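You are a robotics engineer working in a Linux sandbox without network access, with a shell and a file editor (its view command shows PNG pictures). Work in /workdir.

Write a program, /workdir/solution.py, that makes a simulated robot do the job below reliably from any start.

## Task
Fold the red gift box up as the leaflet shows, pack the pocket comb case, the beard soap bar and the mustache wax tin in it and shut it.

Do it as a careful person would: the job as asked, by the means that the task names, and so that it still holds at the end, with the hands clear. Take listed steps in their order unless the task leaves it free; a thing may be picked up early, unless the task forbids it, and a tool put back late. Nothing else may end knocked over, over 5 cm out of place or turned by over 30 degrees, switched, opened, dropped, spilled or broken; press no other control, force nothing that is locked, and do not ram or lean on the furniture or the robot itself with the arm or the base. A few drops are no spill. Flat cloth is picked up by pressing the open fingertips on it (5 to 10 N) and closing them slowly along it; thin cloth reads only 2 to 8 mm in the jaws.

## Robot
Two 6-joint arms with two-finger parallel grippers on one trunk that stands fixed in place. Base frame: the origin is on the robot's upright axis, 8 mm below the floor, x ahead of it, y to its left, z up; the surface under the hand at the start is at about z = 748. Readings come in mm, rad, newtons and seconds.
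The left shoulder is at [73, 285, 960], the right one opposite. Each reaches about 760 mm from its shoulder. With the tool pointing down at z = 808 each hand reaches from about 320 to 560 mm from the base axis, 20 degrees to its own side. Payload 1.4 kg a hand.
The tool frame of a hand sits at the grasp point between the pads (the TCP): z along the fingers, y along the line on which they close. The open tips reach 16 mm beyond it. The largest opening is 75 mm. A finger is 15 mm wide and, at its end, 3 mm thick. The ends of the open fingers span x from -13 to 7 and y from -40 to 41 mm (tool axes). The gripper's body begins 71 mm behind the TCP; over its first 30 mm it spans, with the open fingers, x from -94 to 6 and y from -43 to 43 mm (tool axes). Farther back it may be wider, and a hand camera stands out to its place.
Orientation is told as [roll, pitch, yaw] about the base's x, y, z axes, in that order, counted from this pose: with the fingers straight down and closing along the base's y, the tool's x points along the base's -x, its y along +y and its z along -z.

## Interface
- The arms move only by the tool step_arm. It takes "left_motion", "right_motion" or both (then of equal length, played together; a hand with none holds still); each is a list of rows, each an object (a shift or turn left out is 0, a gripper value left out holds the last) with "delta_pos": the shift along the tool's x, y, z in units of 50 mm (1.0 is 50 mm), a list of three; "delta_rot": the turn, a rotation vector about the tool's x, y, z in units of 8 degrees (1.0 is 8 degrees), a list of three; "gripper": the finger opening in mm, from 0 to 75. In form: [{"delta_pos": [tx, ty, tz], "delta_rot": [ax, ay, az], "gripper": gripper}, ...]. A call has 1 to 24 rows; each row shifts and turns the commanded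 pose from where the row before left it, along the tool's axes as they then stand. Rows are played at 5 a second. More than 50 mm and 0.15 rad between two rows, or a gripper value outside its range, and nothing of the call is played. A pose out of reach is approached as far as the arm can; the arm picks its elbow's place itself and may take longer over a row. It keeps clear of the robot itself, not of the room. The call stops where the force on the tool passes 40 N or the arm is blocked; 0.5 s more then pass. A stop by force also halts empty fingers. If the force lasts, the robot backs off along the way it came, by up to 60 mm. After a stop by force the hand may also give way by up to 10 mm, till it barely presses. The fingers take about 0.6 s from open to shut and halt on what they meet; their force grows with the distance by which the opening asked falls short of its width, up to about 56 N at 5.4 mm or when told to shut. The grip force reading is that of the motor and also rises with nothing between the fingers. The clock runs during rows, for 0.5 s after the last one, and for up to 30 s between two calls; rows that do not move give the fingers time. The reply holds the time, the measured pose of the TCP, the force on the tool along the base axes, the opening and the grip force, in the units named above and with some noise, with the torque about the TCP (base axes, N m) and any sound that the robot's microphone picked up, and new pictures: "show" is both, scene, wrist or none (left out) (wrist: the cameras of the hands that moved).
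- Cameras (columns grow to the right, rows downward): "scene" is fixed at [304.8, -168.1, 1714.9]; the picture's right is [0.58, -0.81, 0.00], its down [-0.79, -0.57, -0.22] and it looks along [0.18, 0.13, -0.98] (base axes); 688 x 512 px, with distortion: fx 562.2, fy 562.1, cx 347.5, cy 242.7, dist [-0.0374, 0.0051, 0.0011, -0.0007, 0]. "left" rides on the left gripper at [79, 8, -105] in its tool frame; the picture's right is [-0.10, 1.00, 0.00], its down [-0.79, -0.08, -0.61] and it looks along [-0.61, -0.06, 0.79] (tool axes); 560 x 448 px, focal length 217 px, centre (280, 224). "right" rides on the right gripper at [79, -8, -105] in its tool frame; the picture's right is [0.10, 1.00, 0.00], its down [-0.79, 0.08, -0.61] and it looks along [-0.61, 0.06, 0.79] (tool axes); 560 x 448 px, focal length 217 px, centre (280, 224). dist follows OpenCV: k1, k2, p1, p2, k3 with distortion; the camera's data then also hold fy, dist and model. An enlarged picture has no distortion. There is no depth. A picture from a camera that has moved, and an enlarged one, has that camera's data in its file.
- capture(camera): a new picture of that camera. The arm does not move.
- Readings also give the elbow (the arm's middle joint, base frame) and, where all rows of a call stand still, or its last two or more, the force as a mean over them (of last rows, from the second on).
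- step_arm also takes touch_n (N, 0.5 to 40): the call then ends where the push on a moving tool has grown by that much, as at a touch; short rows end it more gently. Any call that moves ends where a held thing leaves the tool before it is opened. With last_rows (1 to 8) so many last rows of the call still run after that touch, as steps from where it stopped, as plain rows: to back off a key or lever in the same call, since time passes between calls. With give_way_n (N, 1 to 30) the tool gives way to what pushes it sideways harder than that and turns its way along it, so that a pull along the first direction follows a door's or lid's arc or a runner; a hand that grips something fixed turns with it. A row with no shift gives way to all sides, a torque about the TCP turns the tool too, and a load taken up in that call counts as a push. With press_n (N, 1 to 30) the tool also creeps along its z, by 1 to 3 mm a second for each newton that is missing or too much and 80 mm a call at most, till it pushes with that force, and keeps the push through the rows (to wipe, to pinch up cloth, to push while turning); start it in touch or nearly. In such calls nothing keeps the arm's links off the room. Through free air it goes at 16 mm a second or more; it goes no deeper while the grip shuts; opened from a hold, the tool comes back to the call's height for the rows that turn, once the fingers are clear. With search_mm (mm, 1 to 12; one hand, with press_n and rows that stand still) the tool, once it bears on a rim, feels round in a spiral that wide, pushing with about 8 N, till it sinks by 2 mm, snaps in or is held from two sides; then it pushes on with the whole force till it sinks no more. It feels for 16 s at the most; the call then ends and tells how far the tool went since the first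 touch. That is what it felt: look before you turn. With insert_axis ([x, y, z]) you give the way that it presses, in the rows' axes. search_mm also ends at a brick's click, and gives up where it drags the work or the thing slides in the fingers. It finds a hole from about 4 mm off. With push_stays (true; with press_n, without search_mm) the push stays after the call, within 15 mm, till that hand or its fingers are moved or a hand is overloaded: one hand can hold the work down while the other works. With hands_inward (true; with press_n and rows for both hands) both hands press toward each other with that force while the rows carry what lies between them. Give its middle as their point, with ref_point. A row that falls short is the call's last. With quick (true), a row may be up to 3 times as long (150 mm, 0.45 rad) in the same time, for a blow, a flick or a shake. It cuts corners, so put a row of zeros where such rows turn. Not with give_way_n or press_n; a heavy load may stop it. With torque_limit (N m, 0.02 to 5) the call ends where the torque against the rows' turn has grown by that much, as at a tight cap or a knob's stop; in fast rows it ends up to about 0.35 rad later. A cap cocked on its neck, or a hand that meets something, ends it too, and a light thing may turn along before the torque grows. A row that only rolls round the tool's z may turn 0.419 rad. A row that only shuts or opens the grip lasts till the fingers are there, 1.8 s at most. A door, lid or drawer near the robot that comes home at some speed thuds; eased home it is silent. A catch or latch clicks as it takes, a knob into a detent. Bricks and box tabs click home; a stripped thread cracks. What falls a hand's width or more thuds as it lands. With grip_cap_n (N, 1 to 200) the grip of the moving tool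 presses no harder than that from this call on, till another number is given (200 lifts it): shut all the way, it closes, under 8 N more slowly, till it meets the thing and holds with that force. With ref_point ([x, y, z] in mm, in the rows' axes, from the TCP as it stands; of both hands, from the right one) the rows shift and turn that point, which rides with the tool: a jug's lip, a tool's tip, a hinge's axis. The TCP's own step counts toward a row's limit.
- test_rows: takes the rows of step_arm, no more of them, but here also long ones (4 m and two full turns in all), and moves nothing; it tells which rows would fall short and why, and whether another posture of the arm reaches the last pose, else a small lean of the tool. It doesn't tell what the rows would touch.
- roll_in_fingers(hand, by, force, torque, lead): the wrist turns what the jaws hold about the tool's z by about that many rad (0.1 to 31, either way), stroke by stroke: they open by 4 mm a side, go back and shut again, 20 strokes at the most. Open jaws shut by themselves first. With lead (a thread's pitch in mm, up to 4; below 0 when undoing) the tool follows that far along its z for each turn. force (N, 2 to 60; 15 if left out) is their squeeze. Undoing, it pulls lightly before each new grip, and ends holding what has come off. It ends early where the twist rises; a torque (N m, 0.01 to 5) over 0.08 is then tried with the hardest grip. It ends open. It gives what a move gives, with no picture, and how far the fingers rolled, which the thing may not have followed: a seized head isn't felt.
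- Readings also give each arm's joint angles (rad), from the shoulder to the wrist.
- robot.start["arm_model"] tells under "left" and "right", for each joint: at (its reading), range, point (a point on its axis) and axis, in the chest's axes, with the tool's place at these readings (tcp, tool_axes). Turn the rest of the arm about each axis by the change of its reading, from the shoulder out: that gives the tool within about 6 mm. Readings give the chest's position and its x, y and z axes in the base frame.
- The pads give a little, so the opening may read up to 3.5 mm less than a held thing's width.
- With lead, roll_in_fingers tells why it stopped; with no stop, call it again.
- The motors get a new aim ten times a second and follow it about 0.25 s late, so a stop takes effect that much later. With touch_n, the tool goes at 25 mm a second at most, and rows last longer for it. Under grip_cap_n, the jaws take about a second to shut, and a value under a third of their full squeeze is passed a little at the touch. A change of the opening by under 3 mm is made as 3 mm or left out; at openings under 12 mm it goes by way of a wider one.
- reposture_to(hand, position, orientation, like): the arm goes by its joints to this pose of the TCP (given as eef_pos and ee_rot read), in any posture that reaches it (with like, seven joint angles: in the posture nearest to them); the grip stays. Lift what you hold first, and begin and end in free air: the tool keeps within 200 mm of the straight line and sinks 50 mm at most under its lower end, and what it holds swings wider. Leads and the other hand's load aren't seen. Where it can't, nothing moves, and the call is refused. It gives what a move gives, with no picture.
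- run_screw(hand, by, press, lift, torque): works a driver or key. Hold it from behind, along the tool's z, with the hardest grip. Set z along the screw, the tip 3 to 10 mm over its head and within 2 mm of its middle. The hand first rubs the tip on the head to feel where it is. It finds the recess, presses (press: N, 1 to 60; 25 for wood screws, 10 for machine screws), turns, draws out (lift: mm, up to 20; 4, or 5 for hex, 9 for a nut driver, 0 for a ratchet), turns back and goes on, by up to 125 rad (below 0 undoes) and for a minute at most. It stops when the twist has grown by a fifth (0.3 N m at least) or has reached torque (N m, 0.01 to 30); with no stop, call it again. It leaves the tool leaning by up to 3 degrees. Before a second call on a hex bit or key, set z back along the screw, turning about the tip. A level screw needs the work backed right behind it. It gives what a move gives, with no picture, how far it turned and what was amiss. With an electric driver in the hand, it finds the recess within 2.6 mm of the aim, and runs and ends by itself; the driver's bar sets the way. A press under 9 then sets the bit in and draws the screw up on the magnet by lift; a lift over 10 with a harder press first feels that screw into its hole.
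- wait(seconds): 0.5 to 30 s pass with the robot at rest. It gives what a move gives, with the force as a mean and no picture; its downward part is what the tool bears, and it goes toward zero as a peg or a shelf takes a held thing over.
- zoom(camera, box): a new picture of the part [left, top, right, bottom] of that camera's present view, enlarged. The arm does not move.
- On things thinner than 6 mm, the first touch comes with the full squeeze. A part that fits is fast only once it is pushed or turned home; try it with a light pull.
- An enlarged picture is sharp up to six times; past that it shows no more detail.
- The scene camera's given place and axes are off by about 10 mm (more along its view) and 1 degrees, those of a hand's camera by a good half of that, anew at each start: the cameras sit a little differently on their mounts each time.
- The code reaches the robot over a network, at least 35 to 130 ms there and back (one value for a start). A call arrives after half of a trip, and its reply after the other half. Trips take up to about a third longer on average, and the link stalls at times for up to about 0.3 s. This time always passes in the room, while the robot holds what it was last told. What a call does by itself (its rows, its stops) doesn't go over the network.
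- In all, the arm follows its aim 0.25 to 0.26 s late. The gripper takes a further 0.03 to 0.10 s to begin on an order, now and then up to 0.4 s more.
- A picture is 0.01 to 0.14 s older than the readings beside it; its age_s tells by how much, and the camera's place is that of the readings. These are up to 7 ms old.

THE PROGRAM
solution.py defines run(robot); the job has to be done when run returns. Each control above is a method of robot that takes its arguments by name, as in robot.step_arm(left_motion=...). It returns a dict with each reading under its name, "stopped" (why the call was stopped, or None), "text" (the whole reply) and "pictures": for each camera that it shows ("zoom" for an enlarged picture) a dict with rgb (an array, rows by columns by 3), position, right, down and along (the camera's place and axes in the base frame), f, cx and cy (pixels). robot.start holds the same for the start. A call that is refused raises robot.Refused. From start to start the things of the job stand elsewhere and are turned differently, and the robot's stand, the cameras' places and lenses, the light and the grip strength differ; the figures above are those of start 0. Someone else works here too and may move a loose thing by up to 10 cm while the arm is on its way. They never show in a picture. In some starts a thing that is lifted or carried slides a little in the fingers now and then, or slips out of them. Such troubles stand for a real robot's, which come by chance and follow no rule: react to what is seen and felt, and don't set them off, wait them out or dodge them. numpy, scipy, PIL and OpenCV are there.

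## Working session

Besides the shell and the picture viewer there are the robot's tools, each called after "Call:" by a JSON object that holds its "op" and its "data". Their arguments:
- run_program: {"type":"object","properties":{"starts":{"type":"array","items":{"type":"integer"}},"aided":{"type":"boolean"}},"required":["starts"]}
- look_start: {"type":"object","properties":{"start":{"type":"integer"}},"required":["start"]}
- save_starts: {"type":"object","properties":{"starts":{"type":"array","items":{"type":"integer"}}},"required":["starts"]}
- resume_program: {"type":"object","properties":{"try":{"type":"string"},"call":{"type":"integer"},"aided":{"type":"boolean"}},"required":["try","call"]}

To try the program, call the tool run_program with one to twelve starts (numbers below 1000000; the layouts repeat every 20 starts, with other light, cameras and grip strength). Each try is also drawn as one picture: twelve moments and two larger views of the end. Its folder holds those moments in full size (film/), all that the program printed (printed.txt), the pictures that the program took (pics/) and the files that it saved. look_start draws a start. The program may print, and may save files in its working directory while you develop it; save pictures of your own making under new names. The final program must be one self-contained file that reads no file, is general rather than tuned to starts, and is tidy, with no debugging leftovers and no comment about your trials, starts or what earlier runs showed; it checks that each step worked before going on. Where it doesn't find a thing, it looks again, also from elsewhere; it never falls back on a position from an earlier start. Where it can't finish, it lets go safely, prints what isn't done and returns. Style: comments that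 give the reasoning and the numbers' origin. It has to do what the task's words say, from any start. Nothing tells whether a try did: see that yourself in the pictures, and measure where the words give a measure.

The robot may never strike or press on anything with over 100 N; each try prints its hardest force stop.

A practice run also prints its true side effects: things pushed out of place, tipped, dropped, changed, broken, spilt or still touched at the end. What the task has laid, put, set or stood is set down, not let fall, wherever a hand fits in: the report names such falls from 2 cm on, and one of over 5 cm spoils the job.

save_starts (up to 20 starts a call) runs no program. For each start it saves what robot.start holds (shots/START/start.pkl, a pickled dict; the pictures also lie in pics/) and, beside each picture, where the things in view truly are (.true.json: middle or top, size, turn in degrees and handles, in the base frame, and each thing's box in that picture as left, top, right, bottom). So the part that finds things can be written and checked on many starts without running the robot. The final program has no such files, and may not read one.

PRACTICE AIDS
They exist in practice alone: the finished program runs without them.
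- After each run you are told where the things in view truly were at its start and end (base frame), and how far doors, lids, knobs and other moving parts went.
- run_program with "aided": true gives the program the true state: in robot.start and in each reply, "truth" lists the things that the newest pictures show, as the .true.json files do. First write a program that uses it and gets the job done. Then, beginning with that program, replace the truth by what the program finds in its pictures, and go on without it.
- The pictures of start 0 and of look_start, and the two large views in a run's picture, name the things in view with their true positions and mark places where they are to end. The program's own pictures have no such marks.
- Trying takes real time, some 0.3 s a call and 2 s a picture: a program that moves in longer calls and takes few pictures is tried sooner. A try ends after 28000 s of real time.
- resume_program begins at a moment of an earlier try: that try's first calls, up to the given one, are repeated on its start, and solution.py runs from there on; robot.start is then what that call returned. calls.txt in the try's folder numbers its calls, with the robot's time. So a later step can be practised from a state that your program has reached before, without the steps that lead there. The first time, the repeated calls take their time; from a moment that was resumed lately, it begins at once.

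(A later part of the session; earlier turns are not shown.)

View /workdir/v/a.png

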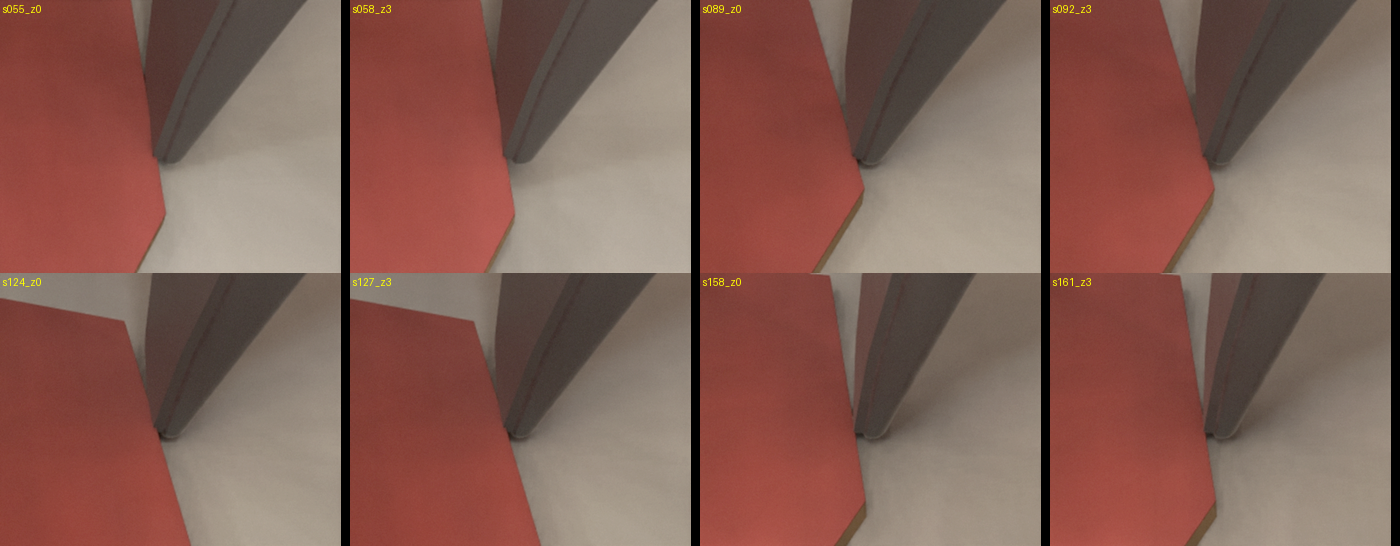

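```bash
cd /workdir; ls dev runs; wc -l dev/*.py
```

```text
dev:
arm.py
body.pkl
body.py
box.py
cal1.py
cal2.pkl
cal2.py
cal3.py
cal4.pkl
cal4.py
cal5.py
cal6.py
cal7.py
dry.py
e1.py
e2.py
e3.py
e4.py
e5.py
e6.py
geo.py
kin.py
last.sh
mk.sh
mont.py
p1.py
par.pkl
par2.pkl
prim.py
stiff.py
top.py
truthgeo.pkl
viz.py
x.py

runs:
002_start1
003_start9
004_start9
005_start2
005_start4
006_start2
007_start2
008_start2
009_start2
010_start2
011_start2
012_start2
013_start2
014_start2
015_start2
016_start2
017_start2
018_start2
019_start2
020_start2
021_start2
022_start2
023_start2
024_start2
025_start2
   92 dev/arm.py
   23 dev/body.py
   22 dev/box.py
   62 dev/cal1.py
   29 dev/cal2.py
   33 dev/cal3.py
   22 dev/cal4.py
   30 dev/cal5.py
   35 dev/cal6.py
   22 dev/cal7.py
   47 dev/dry.py
   39 dev/e1.py
   31 dev/e2.py
   29 dev/e3.py
   21 dev/e4.py
   18 dev/e5.py
   11 dev/e6.py
   38 dev/geo.py
   57 dev/kin.py
   14 dev/mont.py
   13 dev/p1.py
   16 dev/prim.py
   11 dev/stiff.py
   17 dev/top.py
   68 dev/viz.py
   69 dev/x.py
  869 total
```

```bash
cd /workdir/dev; cat kin.py arm.py x.py prim.py mk.sh last.sh
```

```text
import numpy as np
from scipy.spatial.transform import Rotation as Rot

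def rotv(v): return Rot.from_rotvec(v).as_matrix()
def logr(R): return Rot.from_matrix(R).as_rotvec()
def pose(R=None, p=(0, 0, 0)):
    T = np.eye(4)
    if R is not None: T[:3, :3] = R
    T[:3, 3] = p
    return T
def unit(v):
    v = np.asarray(v, float); return v / np.linalg.norm(v)
DOWN = np.diag([-1., 1., -1.])
def read_pose(r, h):
    return pose(Rot.from_euler('xyz', r[h + '_ee_rot']).as_matrix() @ DOWN, r[h + '_eef_pos'])
def tool(z, x=None, y=None):
    z = unit(z)
    if x is not None:
        x = unit(np.asarray(x, float) - z * np.dot(x, z)); y = np.cross(z, x)
    else:
        y = unit(np.asarray(y, float) - z * np.dot(y, z)); x = np.cross(y, z)
    return np.c_[x, y, z]
REAL = [0, 1, 3, 4, 5, 6]
class Chain:
    def __init__(s, m, chest=(0, 0, 960)):
        c = np.array(chest, float)
        s.q0 = np.array(m['at'])[REAL]; s.lim = np.array(m['range'])[REAL]
        s.pt = np.array(m['point'])[REAL] + c
        s.ax = np.array([unit(a) for a in np.array(m['axis'])[REAL]])
        u, _, vt = np.linalg.svd(np.array(m['tool_axes']).T)
        s.T0 = pose(u @ vt, np.array(m['tcp']) + c)
    def fk(s, q, jac=False):
        T = np.eye(4); A = []; P = []
        for a, p, d in zip(s.ax, s.pt, np.asarray(q) - s.q0):
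            A.append(T[:3, :3] @ a); P.append(T[:3, :3] @ p + T[:3, 3])
            R = rotv(a * d); T = T @ pose(R, p - R @ p)
        T = T @ s.T0
        if not jac: return T
        A = np.array(A); P = np.array(P)
        return T, np.vstack([np.cross(A, T[:3, 3] - P).T, A.T]), P
    def ik(s, T, q):
        q = np.array(q, float); W = np.array([1, 1, 1, 200, 200, 200.])
        for _ in range(60):
            C, J, _ = s.fk(q, True)
            e = np.r_[T[:3, 3] - C[:3, 3], logr(T[:3, :3] @ C[:3, :3].T)] * W
            if np.linalg.norm(e) < 0.02: break
            J = J * W[:, None]
            d = np.linalg.solve(J.T @ J + 25 * np.eye(6), J.T @ e)
            q = np.clip(q + d * min(1, 0.4 / np.abs(d).max()), s.lim[:, 0], s.lim[:, 1])
        return q, np.linalg.norm(e)
def between(A, B, t):
    return pose(A[:3, :3] @ rotv(t * logr(A[:3, :3].T @ B[:3, :3])), A[:3, 3] + t * (B[:3, 3] - A[:3, 3]))
def row(A, B, g=None):
    D = np.linalg.inv(A) @ B
    r = {'delta_pos': (D[:3, 3] / 50).tolist(), 'delta_rot': (logr(D[:3, :3]) / np.radians(8)).tolist()}
    if g is not None: r['gripper'] = float(g)
    return r
HANDS=('left','right')
TIP=pose(None,(-1,0,15.5))
SAG=np.radians([0,.05,.14,.4,.45,0]); PLAY=np.radians([.18,.06,.04,.04,.04,.02]); HANG=np.radians([0,0,0,.1,.12,.15])
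LAG=np.radians([.2,.8,.6,.42,.4,.38])
def app(T,X): return np.asarray(X,float)@T[:3,:3].T+T[:3,3]
KP=np.array([80,80,80,10,10,10.])
class Unreachable(Exception): pass
class Arm:
    def __init__(s,h,r):
        s.h=h; s.ch=Chain(r['arm_model'][h],(0,0,960)); s.aim=read_pose(r,h)
        s.off=np.zeros(6); s.base=np.eye(4); s.way=np.zeros(6); s.fr=np.c_[np.zeros(6),np.zeros(6),LAG]; s.cov=np.tile(np.diag(np.radians([.5,.05,.12])**2),(6,1,1)); s.read(r); s.g0=s.grav(s.q); s.goal=s.q.copy(); s.g=75; s.force=np.zeros(3); s.sent=75
    def read(s,r):
        s.q=s.ch.ik(read_pose(r,s.h),np.array(r[s.h+'_joint angles'])[REAL])[0]; s.F=np.array(r[s.h+'_wrist_force']); s.width=r[s.h+'_gripper_width']
    def grav(s,q):
        T,J,P=s.ch.fk(q,True); A=J[3:].T; tau=np.zeros(6)
        for k,c,m in [(1,(P[1]+P[2])/2,1.47),(2,(P[2]+P[3])/2,0.98),(3,(P[3]+P[4])/2,0.47),(4,(P[4]+P[5])/2,0.4),(5,app(T,[-40,0,-90.]),0.6)]:
            tau[:k+1]+=(A[:k+1]*np.cross(c-P[:k+1],[0,0,-9.81e-3*m])).sum(1)
        return tau
    def dq(s,q,way):
        g=s.grav(q); return s.off+SAG*g+HANG*np.tanh(g/.05)-PLAY*way
    def feat(s,q): return np.c_[np.ones(6),(s.grav(q)-s.g0)*[1,1,1,8,8,0],s.way]
    def learn(s,q0):
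        f=s.feat(s.q); e=s.ch.ik(s.aim,s.q)[0]-s.q-(f*s.fr).sum(1)
        for j in range(6):
            if abs(s.q[j]-q0[j])>.012 and .9<abs(s.way[j])<1.1:
                P=s.cov[j]; P[0,0]+=np.radians(.05)**2; k=P@f[j]/(f[j]@P@f[j]+np.radians(.2)**2); s.fr[j]+=k*e[j]; P-=np.outer(k,f[j]@P)
    def tip(s,q=None):
        q=s.q if q is None else q
        return s.base@s.ch.fk(q+s.dq(q,s.way))@TIP
    def solve(s,T,q=None):
        q=s.goal if q is None else q
        lim=s.ch.lim; s.ch.lim=lim+s.off[:,None]+[.03,-.03]
        qt,e=s.ch.ik(np.linalg.inv(s.base)@T@np.linalg.inv(TIP),q+s.off); s.ch.lim=lim
        if e>1: raise Unreachable(f'{s.h} {e:.1f} {np.round(qt,2)} {np.round(T[:3,3])}')
        return qt-s.dq(qt-s.off,s.way)
    def line(s,pts,step=25,turn=.12):
        out=[];A,FA,gA=s.tip(s.goal),s.force,s.g;q=s.goal
        for p in pts:
            B,FB,gB=p if isinstance(p,tuple) else (p,np.zeros(3),None)
            if gB is None: gB=gA
            n=max(1,int(np.ceil(max(np.linalg.norm(B[:3,3]-A[:3,3])/step,np.linalg.norm(logr(A[:3,:3].T@B[:3,:3]))/turn,np.linalg.norm(FB-FA)/3.01))))
            for i in range(n):
                t=(i+1)/n; q=s.solve(between(A,B,t),q); out.append((q,FA+t*(FB-FA),gA+t*(gB-gA)))
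            A,FA,gA=B,FB,gB
        return out
    def give(s,q,F):
        T,J,_=s.ch.fk(q+s.off,True); F=s.base[:3,:3].T@F
        return J.T@np.r_[F,np.cross(15.5*T[:3,2],F)]/1000/KP
    def swing(s,T):
        q=s.solve(T,s.ch.q0*[1,1,1,1,1,0]); n=1
        while True:
            Q=[s.goal+(q-s.goal)*i/n for i in range(n+1)]; F=[s.ch.fk(a) for a in Q]
            if all(np.linalg.norm(a[:3,3]-b[:3,3])<38 and np.linalg.norm(logr(a[:3,:3].T@b[:3,:3]))<.115 for a,b in zip(F,F[1:])): return [(a,np.zeros(3),s.g) for a in Q[1:]]
            n+=1+n//3
class Rig:
    def __init__(s,robot):
        s.robot=robot; s.r=robot.start; s.arm={h:Arm(h,s.r) for h in HANDS}; s.calls=0
    def play(s,paths,grip={},free=(),**kw):
        n=max([len(p) for p in paths.values()]+[1])
        paths={h:list(paths.get(h,[])) or [(s.arm[h].goal,s.arm[h].force,s.arm[h].g)] for h in set(paths)|set(grip)}
        q0={h:s.arm[h].q for h in HANDS}
        for i in range(0,n,24):
            rows={}
            for h,p in paths.items():
                a=s.arm[h]; rows[h+'_motion']=R=[]
                for k in range(i,min(n,i+24)):
                    q,a.force,a.g=p[min(k,len(p)-1)]; a.g=grip.get(h,a.g); g=a.g if abs(a.g-a.sent)>=3 or (a.g!=a.sent and k>=len(p)-1) else None; a.sent=a.sent if g is None else g; d=q-a.goal; a.way=a.way+(np.sign(d)-a.way)*np.minimum(1,np.abs(d)/.004); a.goal=q
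                    T=a.ch.fk(q+(a.feat(q)*a.fr).sum(1)+a.give(q,a.force))
                    T=between(a.aim,T,min(1,49/(np.linalg.norm(T[:3,3]-a.aim[:3,3])+1e-9),.147/(np.linalg.norm(logr(a.aim[:3,:3].T@T[:3,:3]))+1e-9)))
                    R.append(row(a.aim,T,g)); a.aim=T
            s.r=r=s.robot.step_arm(**rows,**kw); s.calls+=1
            for a in s.arm.values(): a.read(r)
            pickle.dump((s.calls,{h:(a.ch.ik(a.aim,a.q)[0]-a.q,a.ch.fk(a.q,True)[1].T@np.r_[a.F/1000,r[h+'_wrist_torque']],a.q,a.goal) for h,a in s.arm.items()},r.get('truth')),open('jl.pkl','ab'))
            ex=[l for l in r['text'].split('\n') if not l.startswith(('left_','right_','time','chest','left joints','right joints','truth','stops so')) and 'mean' not in l]
            if ex: print('  !!',s.calls,ex)
            if r['stopped'] or 'out of reach' in r['text']:
                for h in paths:
                    a=s.arm[h]; a.aim=read_pose(r,h); a.goal=a.q.copy(); a.force=np.zeros(3); a.sent=-9
                return False
        for h in free:
            s.arm[h].learn(q0[h])
        return True
    def settle(s,hs,tol=1.,n=4):
        for _ in range(n):
            hs=[h for h in hs if np.linalg.norm(s.err(h))>tol]
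            if not hs: break
            for h in hs:
                a=s.arm[h]; e=a.goal-a.q; sg=np.sign(e)
                a.way=np.where(np.abs(e)<np.radians([.1,.15,.15,.2,.2,.4]),a.way,np.where(a.way*sg>.5,a.way+.7*e/a.fr[:,2],.8*sg))
            s.play({h:[] for h in hs})
    def err(s,h):
        a=s.arm[h]; return a.tip()[:3,3]-a.tip(a.goal)[:3,3]
# experiment helpers
import pickle,cv2,builtins
def print(*a): builtins.print(*a,file=open('o.txt','a'))
np.set_printoptions(suppress=True,precision=1,linewidth=200)
def ori(az,lean=0,to=0):
    """camera side toward az (deg, box frame); hand leans by lean toward azimuth to"""
    a,l,t=np.radians([az,lean,to])
    return rotv(l*np.array([-np.sin(t),np.cos(t),0]))@tool([0,0,-1],x=[np.cos(a),np.sin(a),0])
SH={'left':'L','right':'R','front':'f','back':'b','wall':'w','outer':'o','inner':'i','top':'t','ear':'e','lid':'l','wing':'g','tuck':'tk','flap':''}
class Halt(Exception): pass
class X(Rig):
    def __init__(s,robot,st):
        Rig.__init__(s,robot); PAR=pickle.load(open('/workdir/dev/par2.pkl','rb'))
        for h in HANDS: s.arm[h].off,s.arm[h].base,s.arm[h].mount=PAR[st,h]
        s.B=pickle.load(open(f'/workdir/dev/cal{st}.pkl','rb'))[0]; s.sc=s.r['pictures']['scene']
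    def P(s,p,R): return s.B@pose(R,p)
    def W(s,p,R,F=(0,0,0),g=None,off=(0,0,0)): return (s.B@at(p,R,off),s.B[:3,:3]@F,g)
    def wait(s,t,tag=None):
        s.r=s.robot.wait(seconds=t); s.calls+=1
        for a in s.arm.values(): a.read(s.r)
        if tag: s.state(tag)
    def state(s,tag=''):
        o=[]
        for t in s.r.get('truth',[]):
            if t['name']=='red gift box': o.insert(0,'box%s y%d t%d'%(np.round(app(np.linalg.inv(s.B),t['centre'])).astype(int),t['yaw'],t['tilt']))
            elif 'now' in t and abs(t['now'])>.9: o.append(''.join(SH[w] for w in t['name'].split()[3:])+'=%d'%t['now'])
        Bi=np.linalg.inv(s.B)
        print(s.calls,tag,*['%s%s F%s'%(h[0].upper(),(Bi@s.arm[h].tip())[:3,3],np.round(Bi[:3,:3]@s.arm[h].F).astype(int)) for h in HANDS],*o[:1],*sorted(o[1:]))
    def go(s,tag=None,step=25,turn=.12,free=False,grip={},swing=False,kw={},**tg):
        paths={h:(s.arm[h].swing(T) if swing else s.arm[h].line(T if isinstance(T,list) else [T],step,turn)) for h,T in tg.items()}
        if not s.play(paths,grip,free=list(tg) if free else (),**kw) and 'touch_n' not in kw: s.state('STOP'); s.snap('stop'); raise Halt
        if free: s.settle(list(tg))
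        if tag is not None: s.state(tag)
    def snap(s,name,p=(0,30,30),w=130,hands=()):
        sc=s.sc;d=app(s.B,p)-sc['position']; z=d@sc['along']; u=sc['cx']+sc['f']*(d@sc['right'])/z; v=sc['cy']+sc['f']*(d@sc['down'])/z
        if w:
            s.r=r={**s.r,**s.robot.zoom(camera='scene',box=[int(u-w),int(v-w*.75),int(u+w),int(v+w*.75)])}; s.calls+=1
            cv2.imwrite(f's{s.calls:03d}_{name}.png',r['pictures']['zoom']['rgb'][...,::-1])
        for h in hands:
            r=s.robot.capture(camera=h); s.calls+=1; cv2.imwrite(f's{s.calls:03d}_{name}_{h}.png',r['pictures'][h]['rgb'][::-1,::-1,::-1])
    def save(s,name):
        d=dict(s.__dict__); d.pop('robot'); d['arm']={h:{**a.__dict__,'ch':a.ch.__dict__} for h,a in s.arm.items()}; pickle.dump(d,open(name+'.pkl','wb')); print('saved',name,s.calls)
    @staticmethod
    def load(robot,f):
        s=X.__new__(X); s.__dict__=pickle.load(open(f,'rb')); s.robot=robot
        for h,d in list(s.arm.items()):
            a=Arm.__new__(Arm); a.__dict__=d; c=Chain.__new__(Chain); c.__dict__=d['ch']; a.ch=c; s.arm[h]=a
        return s
GEO=pickle.load(open('/workdir/dev/truthgeo.pkl','rb'))[0]
def trueB(x):
    X_=[];Y=[]
    for t in x.r['truth']:
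        n=t['name'][13:]
        if t['name']=='red gift box': X_.append([0,0]);Y.append(t['centre'][:2]); yaw=t['yaw']
        if n in ('front wall','back wall','left outer wall','right outer wall'): X_.append(GEO[n+':pivot']);Y.append(t['pivot'][:2])
    X_=np.array(X_);Y=np.array(Y);a=X_-X_.mean(0);b=Y-Y.mean(0)
    an=np.arctan2((a[:,0]*b[:,1]-a[:,1]*b[:,0]).sum()+3000*np.sin(np.radians(yaw)),(a*b).sum()+3000*np.cos(np.radians(yaw)));R=rotv([0,0,an])
    x.B=pose(R,np.r_[Y.mean(0)-R[:2,:2]@X_.mean(0),x.B[2,3]]); print('B',x.B[:3,3],np.degrees(an))

def at(p,R,off=(0,0,0)):
    return pose(R,np.asarray(p,float)-R@np.asarray(off,float))
def hz(x,h,name,y=0,w=50):
    k=1 if h=='left' else -1
    d=np.array([0,y,16.])-[79,8*k,-105]; z=d@[-.61,-.06*k,.79]; u=280+217*(d@[-.1*k,1,0])/z; v=224+217*(d@[-.79,-.08*k,-.61])/z
    r=x.robot.zoom(camera=h,box=[int(u-w),int(v-w*.75),int(u+w),int(v+w*.75)]); x.calls+=1
    cv2.imwrite(f's{x.calls:03d}_{name}.png',r['pictures']['zoom']['rgb'][::-1,::-1,::-1])
def rd(ax,deg): return rotv(unit(ax)*np.radians(deg))
def up(x):
    for a in x.arm.values(): a.force=np.zeros(3); a.g=a.sent=a.width
def O(lean,rock=0,yaw=0): return rd([0,0,1],yaw+1e-9)@rd([0,1,0],lean+1e-9)@rd([1,0,0],-rock+1e-9)@ori(270)
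def look(x):
    x.r={**x.r,**x.robot.capture(camera='scene')}; x.calls+=1; trueB(x)
def drag(x,goal,p0=(125,10),n=6):
    P=x.P; W=x.W; G=pose(rd([0,0,1],goal[2]),[goal[0],goal[1],x.B[2,3]])
    for k in range(n):
        D=np.linalg.inv(x.B)@G; d=D[:3,3]; an=np.degrees(logr(D[:3,:3])[2])
        if np.linalg.norm(d)<12 and abs(an)<4: break
        Rw={h:x.B[:3,:3].T@rd([0,0,1],-90)@R for h,R in zip(HANDS,(ori(200,20,190),ori(340,20,350)))}; p={'left':np.array([-p0[0],p0[1],4.]),'right':np.array([p0[0],p0[1],4.])}
        if k==0: x.go(swing=True,grip=dict(left=0,right=0),**{h:P(p[h]+[0,0,30],Rw[h]) for h in HANDS})
        x.go(free=True,**{h:P(p[h]+[0,0,6],Rw[h]) for h in HANDS})
        N=8
        pt=lambda h,t:rd([0,0,1],an*t+1e-9)@p[h]+t*d
        x.go('drag',step=10,**{h:[W(p[h],Rw[h],(0,0,-N))]*2+[W(pt(h,t),Rw[h],.5*N*unit(pt(h,t+.01)-pt(h,t))+[0,0,-N]) for t in (.05,.25,.5,.75,1,1,1)]+[W(pt(h,1),Rw[h],[0,0,-N]),W(pt(h,1)+[0,0,20],Rw[h])] for h in HANDS})
        look(x)
def angs(x): return {t['name'][13:]:t['now'] for t in x.r['truth'] if 'now' in t}
cd /workdir/dev; cat kin.py arm.py x.py prim.py e5.py > ../solution.py; python3 dry.py "$@" 2>&1 | grep -v '^  File\|^    \|^Trace'
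d=$(ls -d /workdir/runs/* | tail -1); echo $d; cat $d/o.txt; ls $d/s*.png >/dev/null 2>&1 && G=0.7 python3 /workdir/dev/mont.py ${1:-4} ${2:-400} $d/s*.png
```

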